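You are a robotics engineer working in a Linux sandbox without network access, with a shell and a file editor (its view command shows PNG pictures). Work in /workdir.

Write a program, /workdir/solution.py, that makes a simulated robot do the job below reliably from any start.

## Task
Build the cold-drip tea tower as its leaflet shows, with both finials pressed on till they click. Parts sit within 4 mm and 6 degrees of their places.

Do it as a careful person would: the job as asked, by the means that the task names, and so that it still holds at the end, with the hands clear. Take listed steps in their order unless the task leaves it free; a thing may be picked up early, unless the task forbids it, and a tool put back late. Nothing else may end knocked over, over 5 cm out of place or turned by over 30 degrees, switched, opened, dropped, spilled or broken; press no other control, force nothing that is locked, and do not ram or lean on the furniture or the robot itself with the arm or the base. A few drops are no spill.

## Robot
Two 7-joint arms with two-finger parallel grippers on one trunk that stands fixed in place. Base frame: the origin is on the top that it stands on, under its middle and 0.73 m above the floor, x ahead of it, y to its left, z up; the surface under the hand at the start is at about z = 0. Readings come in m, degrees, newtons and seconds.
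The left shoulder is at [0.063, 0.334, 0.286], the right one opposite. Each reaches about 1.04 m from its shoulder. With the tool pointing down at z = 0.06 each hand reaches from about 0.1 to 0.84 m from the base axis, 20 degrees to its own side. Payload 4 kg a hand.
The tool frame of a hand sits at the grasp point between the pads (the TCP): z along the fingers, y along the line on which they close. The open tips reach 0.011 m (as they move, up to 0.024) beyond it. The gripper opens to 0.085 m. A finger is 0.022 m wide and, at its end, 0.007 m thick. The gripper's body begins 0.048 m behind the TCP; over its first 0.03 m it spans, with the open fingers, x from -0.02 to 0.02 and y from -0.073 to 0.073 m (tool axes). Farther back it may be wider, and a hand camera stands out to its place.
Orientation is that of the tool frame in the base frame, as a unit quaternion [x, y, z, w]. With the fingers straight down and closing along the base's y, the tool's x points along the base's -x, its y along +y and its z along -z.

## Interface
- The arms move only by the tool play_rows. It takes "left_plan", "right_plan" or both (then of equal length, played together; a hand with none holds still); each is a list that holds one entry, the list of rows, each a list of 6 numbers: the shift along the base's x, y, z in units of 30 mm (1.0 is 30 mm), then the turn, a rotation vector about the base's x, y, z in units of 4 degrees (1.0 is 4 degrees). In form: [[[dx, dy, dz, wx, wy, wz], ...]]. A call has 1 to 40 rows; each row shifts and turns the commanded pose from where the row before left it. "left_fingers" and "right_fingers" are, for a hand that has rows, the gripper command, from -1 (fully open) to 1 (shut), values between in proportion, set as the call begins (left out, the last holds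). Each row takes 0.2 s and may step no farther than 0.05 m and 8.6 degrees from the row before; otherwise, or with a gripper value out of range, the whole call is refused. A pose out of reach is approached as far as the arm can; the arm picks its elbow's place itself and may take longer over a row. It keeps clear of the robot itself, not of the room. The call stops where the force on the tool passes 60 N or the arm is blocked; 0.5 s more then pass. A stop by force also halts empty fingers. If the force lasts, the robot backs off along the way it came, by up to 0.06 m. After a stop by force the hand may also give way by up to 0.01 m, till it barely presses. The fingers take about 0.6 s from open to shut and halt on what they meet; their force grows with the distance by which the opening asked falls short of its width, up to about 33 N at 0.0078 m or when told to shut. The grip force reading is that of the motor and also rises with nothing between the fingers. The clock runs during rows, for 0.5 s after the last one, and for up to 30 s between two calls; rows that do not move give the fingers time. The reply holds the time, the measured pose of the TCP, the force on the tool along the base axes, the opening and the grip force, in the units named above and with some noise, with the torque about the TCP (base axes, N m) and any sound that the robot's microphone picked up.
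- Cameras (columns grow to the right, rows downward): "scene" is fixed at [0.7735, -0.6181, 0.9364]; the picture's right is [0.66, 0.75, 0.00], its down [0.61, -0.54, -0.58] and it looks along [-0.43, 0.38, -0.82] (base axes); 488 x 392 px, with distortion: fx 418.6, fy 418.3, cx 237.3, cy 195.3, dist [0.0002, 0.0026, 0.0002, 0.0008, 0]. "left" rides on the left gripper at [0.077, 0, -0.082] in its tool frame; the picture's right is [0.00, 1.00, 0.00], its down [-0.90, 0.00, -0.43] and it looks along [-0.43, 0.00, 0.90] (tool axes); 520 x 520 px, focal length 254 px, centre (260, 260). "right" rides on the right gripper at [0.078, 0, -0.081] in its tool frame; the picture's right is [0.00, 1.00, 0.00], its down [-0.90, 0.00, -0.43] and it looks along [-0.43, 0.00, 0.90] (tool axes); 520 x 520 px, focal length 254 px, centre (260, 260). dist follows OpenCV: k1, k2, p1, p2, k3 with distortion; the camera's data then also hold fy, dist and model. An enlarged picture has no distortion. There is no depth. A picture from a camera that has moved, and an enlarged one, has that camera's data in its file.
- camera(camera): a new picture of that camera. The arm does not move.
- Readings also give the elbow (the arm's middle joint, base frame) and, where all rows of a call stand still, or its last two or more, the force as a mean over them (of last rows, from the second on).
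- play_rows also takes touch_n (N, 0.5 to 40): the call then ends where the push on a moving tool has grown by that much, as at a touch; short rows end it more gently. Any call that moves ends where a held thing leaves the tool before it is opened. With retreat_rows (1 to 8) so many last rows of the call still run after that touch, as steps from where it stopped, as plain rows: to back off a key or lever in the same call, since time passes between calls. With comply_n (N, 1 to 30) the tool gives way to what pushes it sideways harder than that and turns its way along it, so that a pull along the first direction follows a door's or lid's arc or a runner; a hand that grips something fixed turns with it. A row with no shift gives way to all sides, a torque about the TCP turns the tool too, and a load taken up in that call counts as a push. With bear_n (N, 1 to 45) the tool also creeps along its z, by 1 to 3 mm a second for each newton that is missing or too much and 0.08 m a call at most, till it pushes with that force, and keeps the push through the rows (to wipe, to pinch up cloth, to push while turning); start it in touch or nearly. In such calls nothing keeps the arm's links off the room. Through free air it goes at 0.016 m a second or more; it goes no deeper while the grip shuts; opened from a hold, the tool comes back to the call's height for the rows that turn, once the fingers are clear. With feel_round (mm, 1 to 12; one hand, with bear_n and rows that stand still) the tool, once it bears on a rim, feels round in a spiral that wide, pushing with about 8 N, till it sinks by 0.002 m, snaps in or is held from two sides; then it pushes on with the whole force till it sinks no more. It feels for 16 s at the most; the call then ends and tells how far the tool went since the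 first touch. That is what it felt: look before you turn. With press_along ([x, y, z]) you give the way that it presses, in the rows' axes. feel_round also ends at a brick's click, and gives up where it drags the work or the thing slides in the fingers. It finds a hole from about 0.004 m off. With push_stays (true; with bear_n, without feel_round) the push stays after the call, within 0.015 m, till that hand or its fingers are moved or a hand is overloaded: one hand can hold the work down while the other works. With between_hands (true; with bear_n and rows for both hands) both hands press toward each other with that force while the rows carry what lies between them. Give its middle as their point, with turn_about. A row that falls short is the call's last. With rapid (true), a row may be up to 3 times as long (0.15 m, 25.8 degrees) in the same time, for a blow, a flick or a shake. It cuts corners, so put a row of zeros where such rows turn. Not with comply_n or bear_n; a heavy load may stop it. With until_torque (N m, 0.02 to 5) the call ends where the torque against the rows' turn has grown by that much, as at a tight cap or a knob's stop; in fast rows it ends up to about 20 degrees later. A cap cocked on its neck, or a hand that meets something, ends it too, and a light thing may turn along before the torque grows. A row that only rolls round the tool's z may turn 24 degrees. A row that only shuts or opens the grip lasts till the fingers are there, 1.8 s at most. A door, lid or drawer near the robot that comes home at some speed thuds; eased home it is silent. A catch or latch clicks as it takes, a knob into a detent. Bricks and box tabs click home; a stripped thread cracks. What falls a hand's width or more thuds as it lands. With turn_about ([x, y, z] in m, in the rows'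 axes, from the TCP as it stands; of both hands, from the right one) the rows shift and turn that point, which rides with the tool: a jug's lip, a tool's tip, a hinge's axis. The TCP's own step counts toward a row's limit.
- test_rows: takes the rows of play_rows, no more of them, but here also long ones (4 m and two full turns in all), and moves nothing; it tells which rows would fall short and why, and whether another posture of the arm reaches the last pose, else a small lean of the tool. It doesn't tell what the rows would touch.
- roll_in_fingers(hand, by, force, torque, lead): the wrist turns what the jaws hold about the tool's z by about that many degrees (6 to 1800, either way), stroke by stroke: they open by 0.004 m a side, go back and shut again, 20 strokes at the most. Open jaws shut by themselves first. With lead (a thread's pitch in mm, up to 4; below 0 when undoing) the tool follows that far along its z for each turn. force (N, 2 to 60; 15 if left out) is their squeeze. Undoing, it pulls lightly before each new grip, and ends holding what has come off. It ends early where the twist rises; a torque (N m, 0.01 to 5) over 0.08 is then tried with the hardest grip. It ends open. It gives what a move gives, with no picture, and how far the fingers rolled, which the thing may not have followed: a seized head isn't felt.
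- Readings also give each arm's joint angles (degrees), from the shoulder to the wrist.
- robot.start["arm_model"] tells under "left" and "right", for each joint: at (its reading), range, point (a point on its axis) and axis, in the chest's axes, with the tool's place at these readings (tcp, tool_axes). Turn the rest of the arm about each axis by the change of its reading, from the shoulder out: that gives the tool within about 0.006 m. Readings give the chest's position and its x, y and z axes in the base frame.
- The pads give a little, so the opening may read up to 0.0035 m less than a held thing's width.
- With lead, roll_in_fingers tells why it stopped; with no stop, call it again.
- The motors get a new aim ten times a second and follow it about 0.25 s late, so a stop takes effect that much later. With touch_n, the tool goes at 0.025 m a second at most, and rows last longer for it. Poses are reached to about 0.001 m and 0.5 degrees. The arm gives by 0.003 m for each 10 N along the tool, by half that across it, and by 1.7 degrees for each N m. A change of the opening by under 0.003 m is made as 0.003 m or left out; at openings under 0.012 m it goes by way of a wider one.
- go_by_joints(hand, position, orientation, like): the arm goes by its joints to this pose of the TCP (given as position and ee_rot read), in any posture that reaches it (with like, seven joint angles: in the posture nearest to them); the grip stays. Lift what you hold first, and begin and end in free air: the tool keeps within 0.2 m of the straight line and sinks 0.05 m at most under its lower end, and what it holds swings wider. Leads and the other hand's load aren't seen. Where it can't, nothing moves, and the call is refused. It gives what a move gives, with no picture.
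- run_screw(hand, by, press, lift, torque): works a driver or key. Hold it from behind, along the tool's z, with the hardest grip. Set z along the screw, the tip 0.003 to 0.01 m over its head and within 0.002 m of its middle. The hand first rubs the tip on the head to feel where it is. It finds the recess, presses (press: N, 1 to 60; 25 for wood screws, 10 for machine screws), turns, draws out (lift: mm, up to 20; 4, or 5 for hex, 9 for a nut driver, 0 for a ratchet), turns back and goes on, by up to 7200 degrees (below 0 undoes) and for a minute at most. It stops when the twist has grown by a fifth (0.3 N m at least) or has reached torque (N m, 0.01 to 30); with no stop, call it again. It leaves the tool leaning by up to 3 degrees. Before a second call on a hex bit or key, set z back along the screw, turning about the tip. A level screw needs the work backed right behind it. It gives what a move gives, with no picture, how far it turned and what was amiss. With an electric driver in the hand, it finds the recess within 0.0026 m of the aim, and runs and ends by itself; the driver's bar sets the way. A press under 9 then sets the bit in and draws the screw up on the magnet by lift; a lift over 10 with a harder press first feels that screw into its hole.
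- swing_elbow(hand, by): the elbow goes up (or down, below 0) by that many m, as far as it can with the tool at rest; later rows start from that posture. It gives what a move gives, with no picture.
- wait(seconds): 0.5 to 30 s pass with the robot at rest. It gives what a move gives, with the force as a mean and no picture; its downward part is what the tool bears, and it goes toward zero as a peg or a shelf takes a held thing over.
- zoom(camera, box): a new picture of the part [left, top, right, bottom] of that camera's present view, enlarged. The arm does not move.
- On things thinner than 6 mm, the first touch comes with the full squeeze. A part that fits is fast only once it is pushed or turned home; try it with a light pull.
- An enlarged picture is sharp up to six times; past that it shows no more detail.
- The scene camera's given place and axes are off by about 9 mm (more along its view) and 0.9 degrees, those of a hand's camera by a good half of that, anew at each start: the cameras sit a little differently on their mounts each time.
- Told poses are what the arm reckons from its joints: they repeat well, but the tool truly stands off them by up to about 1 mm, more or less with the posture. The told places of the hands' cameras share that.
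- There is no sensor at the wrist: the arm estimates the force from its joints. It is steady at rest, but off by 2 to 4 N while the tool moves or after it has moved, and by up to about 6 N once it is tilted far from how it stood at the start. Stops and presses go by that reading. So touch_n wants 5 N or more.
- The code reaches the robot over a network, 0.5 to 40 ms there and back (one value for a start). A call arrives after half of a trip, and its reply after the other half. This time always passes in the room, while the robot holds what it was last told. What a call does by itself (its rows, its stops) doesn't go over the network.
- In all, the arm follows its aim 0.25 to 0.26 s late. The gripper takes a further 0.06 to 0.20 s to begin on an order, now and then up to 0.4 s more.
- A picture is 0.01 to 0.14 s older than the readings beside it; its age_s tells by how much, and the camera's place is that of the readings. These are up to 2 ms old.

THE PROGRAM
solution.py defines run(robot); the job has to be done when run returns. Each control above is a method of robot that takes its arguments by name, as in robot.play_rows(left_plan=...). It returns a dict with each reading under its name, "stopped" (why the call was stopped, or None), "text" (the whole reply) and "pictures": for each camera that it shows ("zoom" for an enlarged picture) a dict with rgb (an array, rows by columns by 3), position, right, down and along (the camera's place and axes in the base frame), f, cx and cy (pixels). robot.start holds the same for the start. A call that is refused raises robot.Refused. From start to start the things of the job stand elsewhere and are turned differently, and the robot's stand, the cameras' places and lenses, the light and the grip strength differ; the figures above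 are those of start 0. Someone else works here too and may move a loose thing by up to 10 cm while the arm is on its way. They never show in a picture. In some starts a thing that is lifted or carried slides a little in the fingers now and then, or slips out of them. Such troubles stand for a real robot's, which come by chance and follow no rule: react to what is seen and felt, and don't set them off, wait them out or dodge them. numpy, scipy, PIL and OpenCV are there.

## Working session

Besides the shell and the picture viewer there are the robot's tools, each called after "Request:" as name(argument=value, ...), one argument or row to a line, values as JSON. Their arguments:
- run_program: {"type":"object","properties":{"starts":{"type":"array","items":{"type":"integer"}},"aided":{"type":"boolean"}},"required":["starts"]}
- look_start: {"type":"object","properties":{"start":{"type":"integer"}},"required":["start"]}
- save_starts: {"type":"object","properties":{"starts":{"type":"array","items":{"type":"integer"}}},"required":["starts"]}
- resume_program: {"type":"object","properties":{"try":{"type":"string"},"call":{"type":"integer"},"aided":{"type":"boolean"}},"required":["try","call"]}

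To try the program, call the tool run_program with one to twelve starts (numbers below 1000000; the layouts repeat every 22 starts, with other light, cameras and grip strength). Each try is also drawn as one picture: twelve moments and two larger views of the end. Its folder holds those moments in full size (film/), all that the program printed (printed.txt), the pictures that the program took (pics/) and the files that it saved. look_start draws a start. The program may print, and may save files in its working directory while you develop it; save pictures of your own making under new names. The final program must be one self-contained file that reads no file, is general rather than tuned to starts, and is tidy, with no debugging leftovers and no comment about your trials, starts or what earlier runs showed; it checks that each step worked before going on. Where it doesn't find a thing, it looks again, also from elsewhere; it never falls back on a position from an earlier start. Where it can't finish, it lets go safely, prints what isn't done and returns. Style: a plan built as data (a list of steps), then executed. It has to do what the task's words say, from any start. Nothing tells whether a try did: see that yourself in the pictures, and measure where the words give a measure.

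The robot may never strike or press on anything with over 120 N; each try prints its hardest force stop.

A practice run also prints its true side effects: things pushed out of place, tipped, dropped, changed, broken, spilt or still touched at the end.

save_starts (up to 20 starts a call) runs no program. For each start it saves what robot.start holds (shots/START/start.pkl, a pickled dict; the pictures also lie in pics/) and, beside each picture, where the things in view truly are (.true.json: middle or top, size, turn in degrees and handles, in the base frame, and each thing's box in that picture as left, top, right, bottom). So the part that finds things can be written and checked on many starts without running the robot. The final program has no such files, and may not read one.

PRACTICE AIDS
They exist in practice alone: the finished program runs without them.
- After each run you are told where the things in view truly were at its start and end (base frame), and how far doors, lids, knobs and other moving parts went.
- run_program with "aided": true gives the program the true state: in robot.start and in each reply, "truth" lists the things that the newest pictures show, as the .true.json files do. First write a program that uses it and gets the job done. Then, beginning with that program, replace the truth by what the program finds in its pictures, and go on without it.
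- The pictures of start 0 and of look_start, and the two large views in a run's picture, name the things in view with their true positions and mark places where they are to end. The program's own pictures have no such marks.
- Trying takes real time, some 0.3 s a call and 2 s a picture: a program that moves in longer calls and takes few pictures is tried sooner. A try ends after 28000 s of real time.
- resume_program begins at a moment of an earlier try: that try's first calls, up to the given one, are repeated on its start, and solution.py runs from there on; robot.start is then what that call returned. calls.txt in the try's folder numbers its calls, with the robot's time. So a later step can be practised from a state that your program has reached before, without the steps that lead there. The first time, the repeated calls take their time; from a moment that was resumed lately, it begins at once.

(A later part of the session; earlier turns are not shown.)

Request:
run_program(
  starts=[23,25,26,27,28,29,30,31,32,33,34,35],
  aided=true,
)

```text
start 23: the program ran to its end; ended at 575 s after 306 calls; force stops 0; side effects: none; picture: runs/020_start23/film.png
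truly, at the start (base frame, m): tower base middle [0.326, 0.123, 0.02], turned -17.0 degrees; drip flask middle [0.255, -0.118, 0.04], turned 109.0 degrees; walnut column middle [0.662, 0.302, 0.067], turned -165.0 degrees; brass column middle [0.68, 0.235, 0.059], turned -165.0 degrees; tower shelf middle [0.612, 0.108, 0.021], turned -174.0 degrees; walnut column middle [0.59, 0.283, 0.067], turned -165.0 degrees; brass column middle [0.608, 0.215, 0.059], turned -165.0 degrees; tower shelf middle [0.621, 0.018, 0.021], turned -174.0 degrees; short brew glass middle [0.327, 0.309, 0.032], turned 164.0 degrees; leaf basket middle [0.14, -0.086, 0.024], turned 147.0 degrees; drip needle middle [0.536, 0.233, 0.071], turned -165.0 degrees; tower finial middle [0.379, -0.02, 0.011], turned 35.0 degrees; tower finial middle [0.177, 0.126, 0.011], turned -52.0 degrees; column rack middle [0.606, 0.251, 0.033], turned -165.0 degrees; leaflet middle [0.64, -0.142, 0.133], turned 179.0 degrees; shelf rest middle [0.616, 0.063, 0.008], turned -174.0 degrees
truly, at the end (base frame, m): tower base middle [0.326, 0.123, 0.02], turned -17.0 degrees; drip flask middle [0.327, 0.123, 0.056], turned 137.0 degrees; walnut column middle [0.384, 0.105, 0.083], turned -152.0 degrees; brass column middle [0.269, 0.141, 0.18], turned -167.0 degrees; tower shelf middle [0.327, 0.122, 0.122], turned 163.0 degrees; walnut column middle [0.269, 0.141, 0.083], turned 118.0 degrees; brass column middle [0.384, 0.105, 0.18], turned -167.0 degrees; tower shelf middle [0.327, 0.123, 0.217], turned 163.0 degrees; short brew glass middle [0.328, 0.122, 0.145], turned 131.0 degrees; leaf basket middle [0.329, 0.122, 0.163], turned -170.0 degrees; tall water glass middle [0.104, 0.157, 0.044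], turned -171.0 degrees; tank lid middle [0.187, 0.352, 0.009], turned 147.0 degrees; drip needle middle [0.536, 0.233, 0.071], turned -165.0 degrees; tower finial middle [0.379, -0.02, 0.011], turned 35.0 degrees; tower finial middle [0.384, 0.105, 0.236], turned -49.0 degrees; leaflet middle [0.64, -0.142, 0.133], turned 179.0 degrees
panel 6: seat the finial (second): the finial cannot be reached
panel 6: seat the finial (second): the finial cannot be reached
panel 6: seat the finial (second): the finial cannot be reached
panel 6: seat the finial (second): the finial cannot be reached
panel 6: seat the finial (second): the finial cannot be reached
panel 6: seat the finial (second): the finial cannot be reached
panel 6: seat the finial (second): the finial cannot be reached
panel 6: seat the finial (second): the finial cannot be reached
panel 6: seat the finial (second): the finial cannot be reached
panel 6: seat the finial (second): the finial cannot be reached
Not done: panel 6: seat the finial (second); panel 6: press the finial (second); panel 7: seat the water glass; panel 8: seat the lid; panel 8: seat the drip needle
t 575.3 real 1172

start 25: the program did not end by itself; ended at 118 s after 63 calls; force stops 0; side effects: none; picture: runs/020_start25/film.png
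truly, at the start (base frame, m): tower base middle [0.309, -0.321, 0.02], turned -135.0 degrees; drip flask middle [0.201, 0.05, 0.04], turned -69.0 degrees; walnut column middle [0.658, -0.264, 0.067], turned 144.0 degrees; brass column middle [0.617, -0.321, 0.059], turned 144.0 degrees; tower shelf middle [0.447, -0.474, 0.021], turned 137.0 degrees; walnut column middle [0.598, -0.22, 0.067], turned 144.0 degrees; brass column middle [0.556, -0.277, 0.059], turned 144.0 degrees; tower shelf middle [0.386, -0.54, 0.021], turned 137.0 degrees; short brew glass middle [0.148, -0.224, 0.032], turned -114.0 degrees; leaf basket middle [0.326, -0.071, 0.024], turned 25.0 degrees; tall water glass middle [0.017, -0.157, 0.044], turned -158.0 degrees; tank lid middle [0.249, -0.14, 0.009], turned 25.0 degrees; drip needle middle [0.524, -0.21, 0.071], turned 144.0 degrees; tower finial middle [0.35, -0.165, 0.011], turned -26.0 degrees; tower finial middle [0.227, -0.054, 0.011], turned 92.0 degrees; shelf rest middle [0.417, -0.507, 0.008], turned 137.0 degrees
truly, at the end (base frame, m): tower base middle [0.309, -0.321, 0.02], turned -135.0 degrees; drip flask middle [0.201, 0.05, 0.04], turned -69.0 degrees; walnut column middle [0.658, -0.264, 0.067], turned 144.0 degrees; brass column middle [0.617, -0.321, 0.059], turned 144.0 degrees; tower shelf middle [0.447, -0.474, 0.021], turned 137.0 degrees; walnut column middle [0.598, -0.22, 0.067], turned 144.0 degrees; brass column middle [0.556, -0.277, 0.059], turned 144.0 degrees; tower shelf middle [0.386, -0.54, 0.021], turned 137.0 degrees; short brew glass middle [0.148, -0.224, 0.032], turned -114.0 degrees; leaf basket middle [0.326, -0.071, 0.024], turned 25.0 degrees; tall water glass middle [0.017, -0.157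, 0.044], turned -158.0 degrees; tank lid middle [0.249, -0.14, 0.009], turned 25.0 degrees; drip needle middle [0.524, -0.21, 0.071], turned 144.0 degrees; tower finial middle [0.35, -0.165, 0.011], turned -26.0 degrees; tower finial middle [0.227, -0.054, 0.011], turned 92.0 degrees; shelf rest middle [0.417, -0.507, 0.008], turned 137.0 degrees

start 26: the program did not end by itself; ended at 112 s after 57 calls; force stops 0; side effects: none; picture: runs/020_start26/film.png
truly, at the start (base frame, m): tower base middle [0.301, -0.134, 0.02], turned -116.0 degrees; drip flask middle [0.149, 0.077, 0.04], turned 0.0 degrees; walnut column middle [0.651, -0.218, 0.067], turned 130.0 degrees; brass column middle [0.597, -0.263, 0.059], turned 130.0 degrees; tower shelf middle [0.47, -0.271, 0.021], turned 122.0 degrees; walnut column middle [0.602, -0.16, 0.067], turned 130.0 degrees; brass column middle [0.549, -0.206, 0.059], turned 130.0 degrees; tower shelf middle [0.394, -0.319, 0.021], turned 122.0 degrees; short brew glass middle [0.184, 0.246, 0.032], turned 38.0 degrees; leaf basket middle [0.286, 0.071, 0.024], turned 75.0 degrees; tall water glass middle [0.114, -0.118, 0.044], turned -144.0 degrees; tank lid middle [0.403, 0.038, 0.009], turned -46.0 degrees; drip needle middle [0.533, -0.133, 0.071], turned 130.0 degrees; tower finial middle [0.51, -0.052, 0.011], turned 60.0 degrees; tower finial middle [0.166, 0.169, 0.011], turned 84.0 degrees; leaflet middle [0.317, -0.553, 0.133], turned 126.0 degrees
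truly, at the end (base frame, m): tower base middle [0.301, -0.134, 0.02], turned -116.0 degrees; drip flask middle [0.149, 0.077, 0.04], turned 0.0 degrees; walnut column middle [0.651, -0.218, 0.067], turned 130.0 degrees; brass column middle [0.597, -0.263, 0.059], turned 130.0 degrees; tower shelf middle [0.47, -0.271, 0.021], turned 122.0 degrees; walnut column middle [0.602, -0.16, 0.067], turned 130.0 degrees; brass column middle [0.549, -0.206, 0.059], turned 130.0 degrees; tower shelf middle [0.394, -0.319, 0.021], turned 122.0 degrees; short brew glass middle [0.184, 0.246, 0.032], turned 38.0 degrees; leaf basket middle [0.286, 0.071, 0.024], turned 75.0 degrees; tall water glass middle [0.114, -0.118, 0.044], turned -144.0 degrees; tank lid middle [0.403, 0.038, 0.009], turned -46.0 degrees; drip needle middle [0.533, -0.133, 0.071], turned 130.0 degrees; tower finial middle [0.51, -0.052, 0.011], turned 60.0 degrees; tower finial middle [0.166, 0.169, 0.011], turned 84.0 degrees; shelf rest middle [0.432, -0.295, 0.008], turned 122.0 degrees

start 27: the program did not end by itself; ended at 108 s after 62 calls; force stops 0; side effects: none; picture: runs/020_start27/film.png
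truly, at the start (base frame, m): tower base middle [0.3, 0.143, 0.02], turned 178.0 degrees; drip flask middle [0.027, 0.101, 0.04], turned -12.0 degrees; walnut column middle [0.667, 0.26, 0.067], turned 163.0 degrees; brass column middle [0.647, 0.194, 0.059], turned 163.0 degrees; tower shelf middle [0.591, 0.095, 0.021], turned 169.0 degrees; walnut column middle [0.595, 0.282, 0.067], turned 163.0 degrees; brass column middle [0.575, 0.215, 0.059], turned 163.0 degrees; tower shelf middle [0.574, 0.007, 0.021], turned 169.0 degrees; short brew glass middle [0.065, -0.127, 0.032], turned 50.0 degrees; leaf basket middle [0.172, -0.053, 0.024], turned 57.0 degrees; tall water glass middle [0.262, -0.011, 0.044], turned -169.0 degrees; tank lid middle [-0.055, 0.201, 0.009], turned 118.0 degrees; drip needle middle [0.523, 0.268, 0.071], turned 163.0 degrees; tower finial middle [0.17, 0.247, 0.011], turned 26.0 degrees; tower finial middle [0.31, 0.266, 0.011], turned -82.0 degrees; leaflet middle [0.535, -0.206, 0.133], turned -170.0 degrees
truly, at the end (base frame, m): tower base middle [0.3, 0.143, 0.02], turned 178.0 degrees; drip flask middle [0.027, 0.101, 0.04], turned -12.0 degrees; walnut column middle [0.667, 0.26, 0.067], turned 163.0 degrees; brass column middle [0.647, 0.194, 0.059], turned 163.0 degrees; tower shelf middle [0.591, 0.095, 0.021], turned 169.0 degrees; walnut column middle [0.595, 0.282, 0.067], turned 163.0 degrees; brass column middle [0.575, 0.215, 0.059], turned 163.0 degrees; tower shelf middle [0.574, 0.007, 0.021], turned 169.0 degrees; short brew glass middle [0.065, -0.127, 0.032], turned 50.0 degrees; leaf basket middle [0.172, -0.053, 0.024], turned 57.0 degrees; tall water glass middle [0.262, -0.011, 0.044], turned -169.0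 degrees; tank lid middle [-0.055, 0.201, 0.009], turned 118.0 degrees; drip needle middle [0.523, 0.268, 0.071], turned 163.0 degrees; tower finial middle [0.17, 0.247, 0.011], turned 26.0 degrees; tower finial middle [0.31, 0.266, 0.011], turned -82.0 degrees; shelf rest middle [0.582, 0.051, 0.008], turned 169.0 degrees

start 28: the program did not end by itself; ended at 109 s after 62 calls; force stops 0; side effects: none; picture: runs/020_start28/film.png
truly, at the start (base frame, m): tower base middle [0.35, 0.115, 0.02], turned -175.0 degrees; drip flask middle [0.109, 0.008, 0.04], turned -106.0 degrees; walnut column middle [0.644, 0.307, 0.067], turned 172.0 degrees; brass column middle [0.634, 0.238, 0.059], turned 172.0 degrees; tower shelf middle [0.56, 0.15, 0.021], turned -169.0 degrees; walnut column middle [0.57, 0.318, 0.067], turned 172.0 degrees; brass column middle [0.559, 0.248, 0.059], turned 172.0 degrees; tower shelf middle [0.577, 0.062, 0.021], turned -169.0 degrees; short brew glass middle [0.195, -0.002, 0.032], turned 37.0 degrees; leaf basket middle [0.105, 0.142, 0.024], turned 172.0 degrees; tall water glass middle [0.295, -0.041, 0.044], turned -67.0 degrees; tank lid middle [0.111, -0.172, 0.009], turned -114.0 degrees; drip needle middle [0.5, 0.293, 0.071], turned 172.0 degrees; tower finial middle [0.355, 0.305, 0.011], turned -97.0 degrees; tower finial middle [0.184, 0.268, 0.011], turned -12.0 degrees; leaflet middle [0.452, -0.273, 0.133], turned -172.0 degrees
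truly, at the end (base frame, m): tower base middle [0.35, 0.115, 0.02], turned -175.0 degrees; drip flask middle [0.109, 0.008, 0.04], turned -106.0 degrees; walnut column middle [0.644, 0.307, 0.067], turned 172.0 degrees; brass column middle [0.634, 0.238, 0.059], turned 172.0 degrees; tower shelf middle [0.56, 0.15, 0.021], turned -169.0 degrees; walnut column middle [0.57, 0.318, 0.067], turned 172.0 degrees; brass column middle [0.559, 0.248, 0.059], turned 172.0 degrees; tower shelf middle [0.577, 0.062, 0.021], turned -169.0 degrees; short brew glass middle [0.195, -0.002, 0.032], turned 37.0 degrees; leaf basket middle [0.105, 0.142, 0.024], turned 172.0 degrees; tall water glass middle [0.295, -0.041, 0.044], turned -67.0 degrees; tank lid middle [0.111, -0.172, 0.009], turned -114.0 degrees; drip needle middle [0.5, 0.293, 0.071], turned 172.0 degrees; tower finial middle [0.355, 0.305, 0.011], turned -97.0 degrees; tower finial middle [0.184, 0.268, 0.011], turned -12.0 degrees; shelf rest middle [0.569, 0.106, 0.008], turned -169.0 degrees

start 29: the program did not end by itself; ended at 122 s after 64 calls; force stops 0; side effects: none; picture: runs/020_start29/film.png
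truly, at the start (base frame, m): tower base middle [0.426, -0.153, 0.02], turned 39.0 degrees; drip flask middle [0.177, -0.195, 0.04], turned -33.0 degrees; walnut column middle [0.659, -0.352, 0.067], turned 126.0 degrees; brass column middle [0.602, -0.394, 0.059], turned 126.0 degrees; tower shelf middle [0.503, -0.423, 0.021], turned 149.0 degrees; walnut column middle [0.615, -0.292, 0.067], turned 126.0 degrees; brass column middle [0.558, -0.333, 0.059], turned 126.0 degrees; tower shelf middle [0.456, -0.5, 0.021], turned 149.0 degrees; short brew glass middle [0.249, 0.097, 0.032], turned 34.0 degrees; leaf basket middle [0.222, -0.065, 0.024], turned 169.0 degrees; tall water glass middle [0.291, -0.001, 0.044], turned 6.0 degrees; tank lid middle [0.258, -0.243, 0.009], turned 45.0 degrees; drip needle middle [0.548, -0.26, 0.071], turned 126.0 degrees; tower finial middle [0.114, -0.028, 0.011], turned -143.0 degrees; tower finial middle [0.152, 0.109, 0.011], turned 46.0 degrees; leaflet middle [0.295, -0.594, 0.133], turned 131.0 degrees
truly, at the end (base frame, m): tower base middle [0.426, -0.153, 0.02], turned 39.0 degrees; drip flask middle [0.177, -0.195, 0.04], turned -33.0 degrees; walnut column middle [0.659, -0.352, 0.067], turned 126.0 degrees; brass column middle [0.602, -0.394, 0.059], turned 126.0 degrees; tower shelf middle [0.503, -0.423, 0.021], turned 149.0 degrees; walnut column middle [0.615, -0.292, 0.067], turned 126.0 degrees; brass column middle [0.558, -0.333, 0.059], turned 126.0 degrees; tower shelf middle [0.456, -0.5, 0.021], turned 149.0 degrees; short brew glass middle [0.249, 0.097, 0.032], turned 34.0 degrees; leaf basket middle [0.222, -0.065, 0.024], turned 169.0 degrees; tall water glass middle [0.291, -0.001, 0.044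], turned 6.0 degrees; tank lid middle [0.258, -0.243, 0.009], turned 45.0 degrees; drip needle middle [0.548, -0.26, 0.071], turned 126.0 degrees; tower finial middle [0.152, 0.109, 0.011], turned 46.0 degrees; column rack middle [0.591, -0.318, 0.033], turned 126.0 degrees; shelf rest middle [0.479, -0.462, 0.008], turned 149.0 degrees

start 30: the program ran to its end; ended at 896 s after 497 calls; force stops 0; side effects: none; picture: runs/020_start30/film.png
truly, at the start (base frame, m): tower base middle [0.371, 0.09, 0.02], turned -93.0 degrees; drip flask middle [0.423, 0.292, 0.04], turned 24.0 degrees; walnut column middle [0.685, 0.305, 0.067], turned 179.0 degrees; brass column middle [0.684, 0.235, 0.059], turned 179.0 degrees; tower shelf middle [0.592, 0.096, 0.021], turned -178.0 degrees; walnut column middle [0.61, 0.306, 0.067], turned 179.0 degrees; brass column middle [0.609, 0.236, 0.059], turned 179.0 degrees; tower shelf middle [0.595, 0.006, 0.021], turned -178.0 degrees; short brew glass middle [-0.088, 0.2, 0.032], turned -91.0 degrees; leaf basket middle [0.304, 0.309, 0.024], turned -154.0 degrees; tall water glass middle [0.186, -0.016, 0.044], turned 91.0 degrees; tank lid middle [0.118, 0.231, 0.009], turned -3.0 degrees; drip needle middle [0.545, 0.272, 0.071], turned 179.0 degrees; tower finial middle [0.266, 0.175, 0.011], turned 139.0 degrees; tower finial middle [0.271, 0.234, 0.011], turned 71.0 degrees; leaflet middle [0.49, -0.189, 0.133], turned -171.0 degrees
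truly, at the end (base frame, m): tower base middle [0.371, 0.09, 0.02], turned -93.0 degrees; drip flask middle [0.372, 0.09, 0.056], turned -37.0 degrees; walnut column middle [0.368, 0.03, 0.083], turned 131.0 degrees; brass column middle [0.375, 0.15, 0.18], turned 102.0 degrees; tower shelf middle [0.372, 0.09, 0.217], turned -93.0 degrees; walnut column middle [0.375, 0.15, 0.083], turned 41.0 degrees; brass column middle [0.368, 0.03, 0.18], turned 116.0 degrees; tower shelf middle [0.371, 0.091, 0.122], turned -93.0 degrees; short brew glass middle [0.372, 0.092, 0.145], turned -169.0 degrees; leaf basket middle [0.372, 0.093, 0.163], turned -172.0 degrees; tall water glass middle [0.372, 0.089, 0.252], turned 118.0 degrees; tank lid middle [0.372, 0.089, 0.299], turned -157.0 degrees; drip needle middle [0.372, 0.089, 0.277], turned 146.0 degrees; tower finial middle [0.375, 0.15, 0.236], turned 177.0 degrees; tower finial middle [0.368, 0.03, 0.236], turned -65.0 degrees; leaflet middle [0.49, -0.189, 0.133], turned -171.0 degrees
panel 8: seat the lid: no clear path for the right hand
The tower is built.
t 895.6 real 1462

start 31: the program ran to its end; ended at 787 s after 378 calls; force stops 0; side effects: none; picture: runs/020_start31/film.png
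truly, at the start (base frame, m): tower base middle [0.304, -0.201, 0.02], turned 44.0 degrees; drip flask middle [0.428, 0.011, 0.04], turned -28.0 degrees; walnut column middle [0.669, -0.291, 0.067], turned 114.0 degrees; brass column middle [0.605, -0.32, 0.059], turned 114.0 degrees; tower shelf middle [0.455, -0.374, 0.021], turned 143.0 degrees; walnut column middle [0.638, -0.223, 0.067], turned 114.0 degrees; brass column middle [0.574, -0.251, 0.059], turned 114.0 degrees; tower shelf middle [0.4, -0.445, 0.021], turned 143.0 degrees; short brew glass middle [0.147, 0.155, 0.032], turned 14.0 degrees; leaf basket middle [0.252, 0.025, 0.024], turned -39.0 degrees; tall water glass middle [0.056, -0.206, 0.044], turned -2.0 degrees; tank lid middle [0.141, -0.133, 0.009], turned -133.0 degrees; drip needle middle [0.58, -0.178, 0.071], turned 114.0 degrees; tower finial middle [0.508, -0.126, 0.011], turned -23.0 degrees; tower finial middle [0.219, 0.112, 0.011], turned -175.0 degrees; leaflet middle [0.258, -0.573, 0.133], turned 138.0 degrees
truly, at the end (base frame, m): tower base middle [0.304, -0.201, 0.02], turned 44.0 degrees; drip flask middle [0.304, -0.202, 0.056], turned -69.0 degrees; walnut column middle [0.348, -0.159, 0.083], turned 158.0 degrees; brass column middle [0.261, -0.243, 0.18], turned 158.0 degrees; tower shelf middle [0.304, -0.201, 0.217], turned -136.0 degrees; walnut column middle [0.261, -0.243, 0.083], turned -159.0 degrees; brass column middle [0.348, -0.159, 0.18], turned 112.0 degrees; tower shelf middle [0.304, -0.201, 0.122], turned -136.0 degrees; short brew glass middle [0.305, -0.201, 0.145], turned -2.0 degrees; leaf basket middle [0.305, -0.201, 0.163], turned -39.0 degrees; tall water glass middle [0.054, -0.206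, 0.044], turned 2.0 degrees; tank lid middle [0.141, -0.133, 0.009], turned -133.0 degrees; drip needle middle [0.58, -0.178, 0.071], turned 114.0 degrees; tower finial middle [0.085, -0.084, 0.011], turned 78.0 degrees; tower finial middle [0.261, -0.243, 0.236], turned 46.0 degrees; leaflet middle [0.258, -0.573, 0.133], turned 138.0 degrees
panel 2: seat the flask: the flask is not where it was
panel 6: press the finial (first): the finial is not where it was
panel 6: seat the finial (second): the finial cannot be reached
panel 6: seat the finial (second): the finial cannot be reached
panel 6: seat the finial (second): the finial cannot be reached
panel 6: seat the finial (second): the finial cannot be reached
panel 6: seat the finial (second): the finial cannot be reached
panel 6: seat the finial (second): the finial cannot be reached
panel 6: seat the finial (second): the finial cannot be reached
panel 6: seat the finial (second): the finial cannot be reached
panel 6: seat the finial (second): the finial cannot be reached
panel 6: seat the finial (second): the finial cannot be reached
Not done: panel 6: seat the finial (second); panel 6: press the finial (second); panel 7: seat the water glass; panel 8: seat the lid; panel 8: seat the drip needle
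t 786.8 real 1340

start 32: the program ran to its end; ended at 745 s after 401 calls; force stops 0; side effects: none; picture: runs/020_start32/film.png
truly, at the start (base frame, m): tower base middle [0.384, -0.138, 0.02], turned -143.0 degrees; drip flask middle [0.403, 0.089, 0.04], turned 47.0 degrees; walnut column middle [0.681, -0.312, 0.067], turned 113.0 degrees; brass column middle [0.616, -0.34, 0.059], turned 113.0 degrees; tower shelf middle [0.423, -0.338, 0.021], turned 137.0 degrees; walnut column middle [0.652, -0.243, 0.067], turned 113.0 degrees; brass column middle [0.587, -0.271, 0.059], turned 113.0 degrees; tower shelf middle [0.362, -0.404, 0.021], turned 137.0 degrees; short brew glass middle [0.184, -0.221, 0.032], turned -34.0 degrees; leaf basket middle [0.182, 0.191, 0.024], turned -69.0 degrees; tall water glass middle [0.071, -0.142, 0.044], turned 155.0 degrees; tank lid middle [0.297, -0.039, 0.009], turned 153.0 degrees; drip needle middle [0.594, -0.197, 0.071], turned 113.0 degrees; tower finial middle [0.32, 0.117, 0.011], turned -131.0 degrees; tower finial middle [0.494, -0.021, 0.011], turned 17.0 degrees; leaflet middle [0.278, -0.566, 0.133], turned 135.0 degrees
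truly, at the end (base frame, m): tower base middle [0.384, -0.138, 0.02], turned -143.0 degrees; drip flask middle [0.384, -0.138, 0.056], turned 39.0 degrees; walnut column middle [0.337, -0.174, 0.083], turned 165.0 degrees; brass column middle [0.337, -0.174, 0.18], turned -180.0 degrees; tower shelf middle [0.385, -0.138, 0.122], turned -143.0 degrees; walnut column middle [0.432, -0.102, 0.083], turned 150.0 degrees; brass column middle [0.432, -0.102, 0.18], turned 105.0 degrees; tower shelf middle [0.384, -0.138, 0.217], turned -143.0 degrees; short brew glass middle [0.384, -0.138, 0.145], turned -101.0 degrees; leaf basket middle [0.385, -0.138, 0.163], turned -91.0 degrees; tall water glass middle [0.384, -0.138, 0.252], turned 88.0 degrees; tank lid middle [0.383, -0.138, 0.299], turned 137.0 degrees; drip needle middle [0.383, -0.138, 0.277], turned 136.0 degrees; tower finial middle [0.432, -0.102, 0.236], turned -154.0 degrees; tower finial middle [0.337, -0.174, 0.236], turned -90.0 degrees; leaflet middle [0.278, -0.566, 0.133], turned 135.0 degrees
The tower is built.
t 744.8 real 1247

start 33: the program ran to its end; ended at 1245 s after 631 calls; force stops 0; side effects: none; picture: runs/020_start33/film.png
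truly, at the start (base frame, m): tower base middle [0.39, -0.21, 0.02], turned -126.0 degrees; drip flask middle [0.183, -0.254, 0.04], turned 135.0 degrees; walnut column middle [0.673, -0.333, 0.067], turned 123.0 degrees; brass column middle [0.615, -0.372, 0.059], turned 123.0 degrees; tower shelf middle [0.481, -0.401, 0.021], turned 143.0 degrees; walnut column middle [0.632, -0.27, 0.067], turned 123.0 degrees; brass column middle [0.574, -0.309, 0.059], turned 123.0 degrees; tower shelf middle [0.427, -0.473, 0.021], turned 143.0 degrees; short brew glass middle [0.267, -0.148, 0.032], turned -87.0 degrees; leaf basket middle [0.175, 0.039, 0.024], turned -119.0 degrees; tall water glass middle [0.102, -0.177, 0.044], turned -177.0 degrees; tank lid middle [0.247, -0.342, 0.009], turned -84.0 degrees; drip needle middle [0.567, -0.235, 0.071], turned 123.0 degrees; tower finial middle [0.418, -0.038, 0.011], turned 38.0 degrees; tower finial middle [0.236, -0.072, 0.011], turned -86.0 degrees; shelf rest middle [0.454, -0.437, 0.008], turned 143.0 degrees
truly, at the end (base frame, m): tower base middle [0.39, -0.21, 0.02], turned -126.0 degrees; drip flask middle [0.391, -0.21, 0.056], turned 144.0 degrees; walnut column middle [0.425, -0.162, 0.083], turned 178.0 degrees; brass column middle [0.355, -0.259, 0.18], turned -167.0 degrees; tower shelf middle [0.391, -0.211, 0.122], turned -126.0 degrees; walnut column middle [0.355, -0.259, 0.083], turned -168.0 degrees; brass column middle [0.425, -0.162, 0.18], turned -137.0 degrees; tower shelf middle [0.39, -0.211, 0.217], turned -126.0 degrees; short brew glass middle [0.391, -0.21, 0.145], turned -78.0 degrees; leaf basket middle [0.391, -0.21, 0.163], turned -169.0 degrees; tall water glass middle [0.102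, -0.177, 0.044], turned -177.0 degrees; tank lid middle [0.247, -0.343, 0.009], turned -84.0 degrees; drip needle middle [0.567, -0.235, 0.071], turned 123.0 degrees; tower finial middle [0.371, -0.273, 0.236], turned 129.0 degrees; tower finial middle [0.355, -0.259, 0.236], turned -33.0 degrees; leaflet middle [0.23, -0.62, 0.133], turned 136.0 degrees
panel 6: press the finial (first): the finial is not where it was
panel 6: seat the finial (first): the finial is not where it was
panel 6: seat the finial (first): the finial is not where it was
panel 6: seat the finial (first): the finial is not where it was
panel 6: seat the finial (first): the finial is not where it was
panel 6: seat the finial (first): the finial is not where it was
panel 6: seat the finial (first): no clear path for the right hand
panel 6: seat the finial (second): the finial is not where it was
panel 6: seat the finial (second): no clear path for the right hand
panel 6: seat the finial (second): no clear path for the left hand
panel 6: seat the finial (second): the finial cannot be reached
panel 6: seat the finial (second): the finial cannot be reached
panel 6: seat the finial (second): the finial cannot be reached
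panel 6: seat the finial (second): the finial cannot be reached
panel 6: seat the finial (second): the finial cannot be reached
panel 6: seat the finial (second): the finial cannot be reached
panel 6: seat the finial (second): the finial cannot be reached
Not done: panel 6: seat the finial (second); panel 6: press the finial (second); panel 7: seat the water glass; panel 8: seat the lid; panel 8: seat the drip needle
t 1245.3 real 1859

start 34: the program ran to its end; ended at 783 s after 408 calls; force stops 0; side effects: none; picture: runs/020_start34/film.png
truly, at the start (base frame, m): tower base middle [0.342, -0.175, 0.02], turned -29.0 degrees; drip flask middle [0.392, -0.01, 0.04], turned -166.0 degrees; walnut column middle [0.642, -0.335, 0.067], turned 139.0 degrees; brass column middle [0.597, -0.388, 0.059], turned 139.0 degrees; tower shelf middle [0.477, -0.389, 0.021], turned 137.0 degrees; walnut column middle [0.586, -0.286, 0.067], turned 139.0 degrees; brass column middle [0.54, -0.338, 0.059], turned 139.0 degrees; tower shelf middle [0.416, -0.455, 0.021], turned 137.0 degrees; short brew glass middle [0.194, 0.094, 0.032], turned -150.0 degrees; leaf basket middle [0.149, 0.18, 0.024], turned 34.0 degrees; tall water glass middle [0.033, -0.217, 0.044], turned -122.0 degrees; tank lid middle [0.202, -0.06, 0.009], turned -33.0 degrees; drip needle middle [0.514, -0.269, 0.071], turned 139.0 degrees; tower finial middle [0.226, 0.027, 0.011], turned 22.0 degrees; tower finial middle [0.118, -0.158, 0.011], turned -68.0 degrees; shelf rest middle [0.447, -0.422, 0.008], turned 137.0 degrees
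truly, at the end (base frame, m): tower base middle [0.342, -0.175, 0.02], turned -29.0 degrees; drip flask middle [0.341, -0.175, 0.056], turned -180.0 degrees; walnut column middle [0.394, -0.204, 0.083], turned 110.0 degrees; brass column middle [0.394, -0.204, 0.18], turned 110.0 degrees; tower shelf middle [0.342, -0.176, 0.217], turned 151.0 degrees; walnut column middle [0.289, -0.146, 0.083], turned 89.0 degrees; brass column middle [0.289, -0.146, 0.18], turned 141.0 degrees; tower shelf middle [0.343, -0.175, 0.122], turned 151.0 degrees; short brew glass middle [0.343, -0.175, 0.145], turned 151.0 degrees; leaf basket middle [0.344, -0.174, 0.163], turned 20.0 degrees; tall water glass middle [0.341, -0.176, 0.252], turned 90.0 degrees; tank lid middle [0.341, -0.175, 0.299], turned -1.0 degrees; drip needle middle [0.341, -0.176, 0.277], turned 152.0 degrees; tower finial middle [0.289, -0.146, 0.236], turned 142.0 degrees; tower finial middle [0.394, -0.204, 0.236], turned 64.0 degrees; leaflet middle [0.352, -0.641, 0.133], turned 139.0 degrees
The tower is built.
t 783.0 real 1260

start 35: the program ran to its end; ended at 628 s after 311 calls; force stops 0; side effects: none; picture: runs/020_start35/film.png
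truly, at the start (base frame, m): tower base middle [0.38, 0.069, 0.02], turned 6.0 degrees; drip flask middle [0.318, 0.255, 0.04], turned 170.0 degrees; walnut column middle [0.618, 0.29, 0.067], turned 172.0 degrees; brass column middle [0.608, 0.221, 0.059], turned 172.0 degrees; tower shelf middle [0.587, 0.082, 0.021], turned -171.0 degrees; walnut column middle [0.544, 0.301, 0.067], turned 172.0 degrees; brass column middle [0.534, 0.232, 0.059], turned 172.0 degrees; tower shelf middle [0.602, -0.007, 0.021], turned -171.0 degrees; short brew glass middle [-0.069, 0.118, 0.032], turned -124.0 degrees; leaf basket middle [0.213, 0.116, 0.024], turned 175.0 degrees; tall water glass middle [0.231, -0.102, 0.044], turned -77.0 degrees; tank lid middle [0.142, 0.199, 0.009], turned 157.0 degrees; drip needle middle [0.475, 0.276, 0.071], turned 172.0 degrees; tower finial middle [0.152, 0.323, 0.011], turned -164.0 degrees; tower finial middle [0.388, 0.319, 0.011], turned 97.0 degrees; leaflet middle [0.59, -0.191, 0.133], turned -179.0 degrees
truly, at the end (base frame, m): tower base middle [0.38, 0.069, 0.02], turned 6.0 degrees; drip flask middle [0.38, 0.07, 0.056], turned 160.0 degrees; walnut column middle [0.44, 0.076, 0.083], turned 133.0 degrees; brass column middle [0.441, 0.076, 0.18], turned -168.0 degrees; tower shelf middle [0.38, 0.07, 0.217], turned -174.0 degrees; walnut column middle [0.321, 0.063, 0.083], turned 148.0 degrees; brass column middle [0.32, 0.064, 0.18], turned -167.0 degrees; tower shelf middle [0.381, 0.07, 0.122], turned -174.0 degrees; short brew glass middle [0.381, 0.071, 0.145], turned 180.0 degrees; leaf basket middle [0.382, 0.071, 0.163], turned 174.0 degrees; tall water glass middle [0.231, -0.102, 0.044], turned -77.0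 degrees; tank lid middle [0.142, 0.199, 0.009], turned 157.0 degrees; drip needle middle [0.474, 0.276, 0.071], turned 172.0 degrees; tower finial middle [0.152, 0.323, 0.011], turned -164.0 degrees; tower finial middle [0.32, 0.064, 0.236], turned 168.0 degrees; leaflet middle [0.59, -0.191, 0.133], turned -179.0 degrees
panel 6: seat the finial (second): the finial cannot be reached
panel 6: seat the finial (second): the finial cannot be reached
panel 6: seat the finial (second): the finial cannot be reached
panel 6: seat the finial (second): the finial cannot be reached
panel 6: seat the finial (second): the finial cannot be reached
panel 6: seat the finial (second): the finial cannot be reached
panel 6: seat the finial (second): the finial cannot be reached
panel 6: seat the finial (second): the finial cannot be reached
panel 6: seat the finial (second): the finial cannot be reached
panel 6: seat the finial (second): the finial cannot be reached
Not done: panel 6: seat the finial (second); panel 6: press the finial (second); panel 7: seat the water glass; panel 8: seat the lid; panel 8: seat the drip needle
t 627.8 real 1181
```

```bash
cd /workdir/runs; ls 020_start25; cat 020_start25/printed.txt; tail -3 020_start25/calls.txt | cut -c1-200; dmesg 2>/dev/null | tail -5; cat /sys/fs/cgroup/memory.events 2>/dev/null; cat /sys/fs/cgroup/memory.max /sys/fs/cgroup/memory.peak; free -m; df -h /workdir | tail -1; du -sh /workdir/runs
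```

```text
calls.txt
film
film.png
pics
printed.txt
solution.py
61 117.6 s play_rows
62 117.7 s camera
63 117.7 s zoom
               total        used        free      shared  buff/cache   available
Mem:            3984         357        3504          13         349        3627
Swap:              0           0           0
/dev/vda        252G  3.7G   78G   5% /
2.2G	/workdir/runscat: /sys/fs/cgroup/memory.max: No such file or directory
cat: /sys/fs/cgroup/memory.peak: No such file or directory
```

```bash
cd /workdir/dev; cat t10.py; cat layouts.py | head -40; python lg.py 020_start23 | tail -75 | cut -c1-180 | head -60
```

```text
from lg import *
L=Log('018_start27'); b=L.bench(491)
def sort_bench(b,nbuilt):
    th=b.loose; steps=[s for s in PLAN if s.action=='seat']
    b.built=dict(zip(steps,th[:nbuilt])); rest=th[nbuilt:]; b.holders=[t for t in rest if t.kind in(RACK,REST)]; b.loose=[t for t in rest if t.kind not in(RACK,REST)]
sort_bench(b,9)
step=PLAN[9]; things=[t for t in b.loose if t.kind is FINIAL]
for t in things: print(t.middle,t.heading)
c,thing,arm,grasp=best_way(b,things,b.seat(step)); print(c,thing.middle,arm.name,grasp,arm.pose,arm.joints)
rise=lift_height(thing); op=ready_opening(FINIAL)
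poses=np.array([raised(grasp,h) for h in np.linspace(max(rise,160-grasp[2]),rise,4)])
print(awkwardness(arm,poses,op,0,b.obstacles(arm)), arm.joint_room(poses)); print(arm.posture(poses)[0]); print(arm.polar(arm.pose),arm.polar(poses[0]))
print(arm.clearance(poses,op,b.obstacles(arm)),arm.clearance(poses,85,b.obstacles(arm)))
for p in poses:
    t=time.time()
    try: print(len(route(arm,p,max(arm.opening,op),b.obstacles(arm,parked=False))))
    except NoPath: print('no')
    print(time.time()-t)
for z in (430,350,300,250,200):
    s,e=arm.polar(arm.pose),arm.polar(poses[0]); e2=e.copy(); e2[2]=z
    fine=arm.sweep([s,e2,e],14,4); el=arm.follow(fine)
    print(z,arm.joint_room(fine).min(),arm.clearance(fine,op,b.obstacles(arm),None,True).min(),None if el is None else arm.clearance(fine,op,b.obstacles(arm),el,True).min())
import json,pickle,glob,numpy as np,time
src=''.join(open(f).read() for f in sorted(glob.glob('/workdir/dev/src/[1-7]*.py')))
exec(compile(src,'src','exec'))
NAMES={'tower base':BASE,'drip flask':FLASK,'walnut column':WALNUT,'brass column':BRASS,'tower shelf':SHELF,'short brew glass':BREW,'leaf basket':BASKET,'tall water glass':WATER,'tank lid':LID,'drip needle':NEEDLE,'tower finial':FINIAL}
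def thing_of(t):
    k=NAMES[t['name']]; c=np.array(t['centre'])*1000.
    f=frame_at(c,t['yaw']+180,t['tilt']) if t['tilt']>30 else frame_at(c,t['yaw'])
    f[:3,3]=c-f[:3,2]*k.height/2
    return Thing(k,f)
def truth_of(s):
    th={}
    for c in ['scene','left','right']:
        for t in json.load(open(f'/workdir/shots/{s}/pics/000_{c}.true.json'))['things']:
            th[(t['name'],tuple(t['centre']))]=t
    return list(th.values())
def holders_of(loose):
    n=[t for t in loose if t.kind is NEEDLE][0]; cols=[t for t in loose if t.kind in (WALNUT,BRASS)]
    h=heading_of(n.frame[:3,0]); c=n.foot*[1,1,0]-level(h)*73
    sh=[t for t in loose if t.kind is SHELF]
    return [Thing(RACK,frame_at(c,h)),Thing(REST,frame_at((sh[0].foot+sh[1].foot)/2*[1,1,0],heading_of(sh[0].frame[:3,0])))]
def bench_of(s):
    st=pickle.load(open(f'/workdir/shots/{s}/start.pkl','rb')); b=Bench([Arm('left',st),Arm('right',st)])
    T=truth_of(s); th=[thing_of(t) for t in T if t['name'] in NAMES]
    b.base=[t for t in th if t.kind is BASE][0]; b.loose=[t for t in th if t.kind is not BASE]; b.holders=holders_of(b.loose)
    a=0 if b.holders[0].foot[1]>0 else -45
    b.edge=frame_at(level(a+90)*390,a)
    for t in T:
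        if t['name']=='leaflet':
            h=t['yaw']+90; b.leaflet=frame_at(np.array(t['centre'])*[1000,1000,0]-level(h)*96.5,h)
    return b
if __name__=='__main__':
  for s in range(22):
    b=bench_of(s); out=[]; t0=time.time()
    if s==3:
        for t in truth_of(s):
            if t['name']=='column rack': print(t,b.holders[0].foot)
        for t in b.loose:
            if t.kind in (WALNUT,BRASS,NEEDLE): print(t.kind.name,placed(np.linalg.inv(b.holders[0].frame),t.foot).round(1))
    for st in PLAN:
        if st.action!='seat': continue
598    fit sight_tower base 10 q 0.69 [ 1.4 -0.5  1. ] [ 0.   0.  -0.2]
599 zoom right [188, 299, 336, 447]
601    fit fit_held finial 1 q 0.72 [-0. -0. -0.] [-0. -0. -0.]
602    fit fit_held finial 1 q 0.72 [-0.1 -0.1 -1.1] [-0. -0. -0.]
603    fit fit_held finial 1 q 0.79 [ 0.2 -0.3  0. ] [-0. -0. -0.]
604    fit fit_held finial 1 q 0.84 [ 0.6 -0.7  1.4] [ 0.  -3.1  0. ]
605    fit line_up brass column 1 q 0.80 [ 0.2 -0.3  0. ] [ 0.  0. -0.]
606 play r 1  t522 [392.4  93.7 264.1 132.6 -82.2] o21.5 f [-1.  3. -2.] q3 -42  
607 ## lower 
608 play r 9 {'touch_n': 8} t524 [391.9  94.2 244.  132.6 -82.3] o21.5 f [-0.  2.  3.] q3 -42 stopped in row 9 (right hand): the force on the to 
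609 ## let_go 
610 play r 1 {'fingers': 0.06} t526 [391.9  94.2 243.8 132.6 -82.3] o40.2 f [-0.  2.  1.] q3 -42  
611 play r 6  t528 [392.6  94.7 293.  132.6 -82.3] o40.2 f [-4.  3. -4.] q3 -44  
612 zoom right [212, 359, 309, 456]
614    fit inspect finial 1 q 0.77 [-0.  -0.6  0. ] [ 0.  0. -0.]
615 ## press panel 6: press the finial (first)
616 play r 21 {'fingers': 1.0} t534 [384.2 103.7 306.   60.1   0.2] o0.0 f [-1.  1. -1.] q3 4  
617 zoom right [38, 103, 307, 372]
619    fit sight_tower base 11 q 0.61 [0.1 0.7 0. ] [ 0.   0.  -0.1]
620 zoom right [217, 229, 303, 315]
622    fit inspect finial 1 q 0.73 [-0.1  0.4  0. ] [0. 0. 0.]
623 play r 2 {'fingers': 1.0} t536 [383.5 105.  305.7  60.1   0.1] o0.0 f [ 1.  0. -1.] q3 4  
624 play r 1  t537 [382.9 104.  282.4  60.1   0.1] o0.0 f [ 0.  1. -0.] q3 4  
625 play r 21 {'touch_n': 18} t541 [383.6 104.8 274.3  60.1  -0.4] o0.0 f [-0.  1. -0.] q3 4 stopped in row 18 (right hand): the force on the t ['heard: snap']
626 play r 2  t542 [382.9 103.7 306.6  60.1   0.1] o0.0 f [ 1.  0. -0.] q3 4  
627 ## seat panel 6: seat the finial (second)
628 ## shift 
629 !! {'text': 'the finial cannot be reached', 'where': ['seat', 'fetch', 'shift']}
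630 ## recover the finial cannot be reached
631 ## search 
632 ## seat panel 6: seat the finial (second)
633 ## shift 
634 !! {'text': 'the finial cannot be reached', 'where': ['seat', 'fetch', 'shift']}
635 ## recover the finial cannot be reached
636 ## search 
637 ## seat panel 6: seat the finial (second)
638 ## shift 
639 !! {'text': 'the finial cannot be reached', 'where': ['seat', 'fetch', 'shift']}
640 ## recover the finial cannot be reached
641 ## search 
642 ## seat panel 6: seat the finial (second)
643 ## shift 
644 !! {'text': 'the finial cannot be reached', 'where': ['seat', 'fetch', 'shift']}
645 ## recover the finial cannot be reached
646 ## search 
647 ## seat panel 6: seat the finial (second)
648 ## shift 
649 !! {'text': 'the finial cannot be reached', 'where': ['seat', 'fetch', 'shift']}
650 ## recover the finial cannot be reached
651 ## search 
652 ## seat panel 6: seat the finial (second)
653 ## shift 
654 !! {'text': 'the finial cannot be reached', 'where': ['seat', 'fetch', 'shift']}
655 ## recover the finial cannot be reached
656 ## search 
657 ## seat panel 6: seat the finial (second)
658 ## shift 
659 !! {'text': 'the finial cannot be reached', 'where': ['seat', 'fetch', 'shift']}
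660 ## recover the finial cannot be reached
661 ## search 
```

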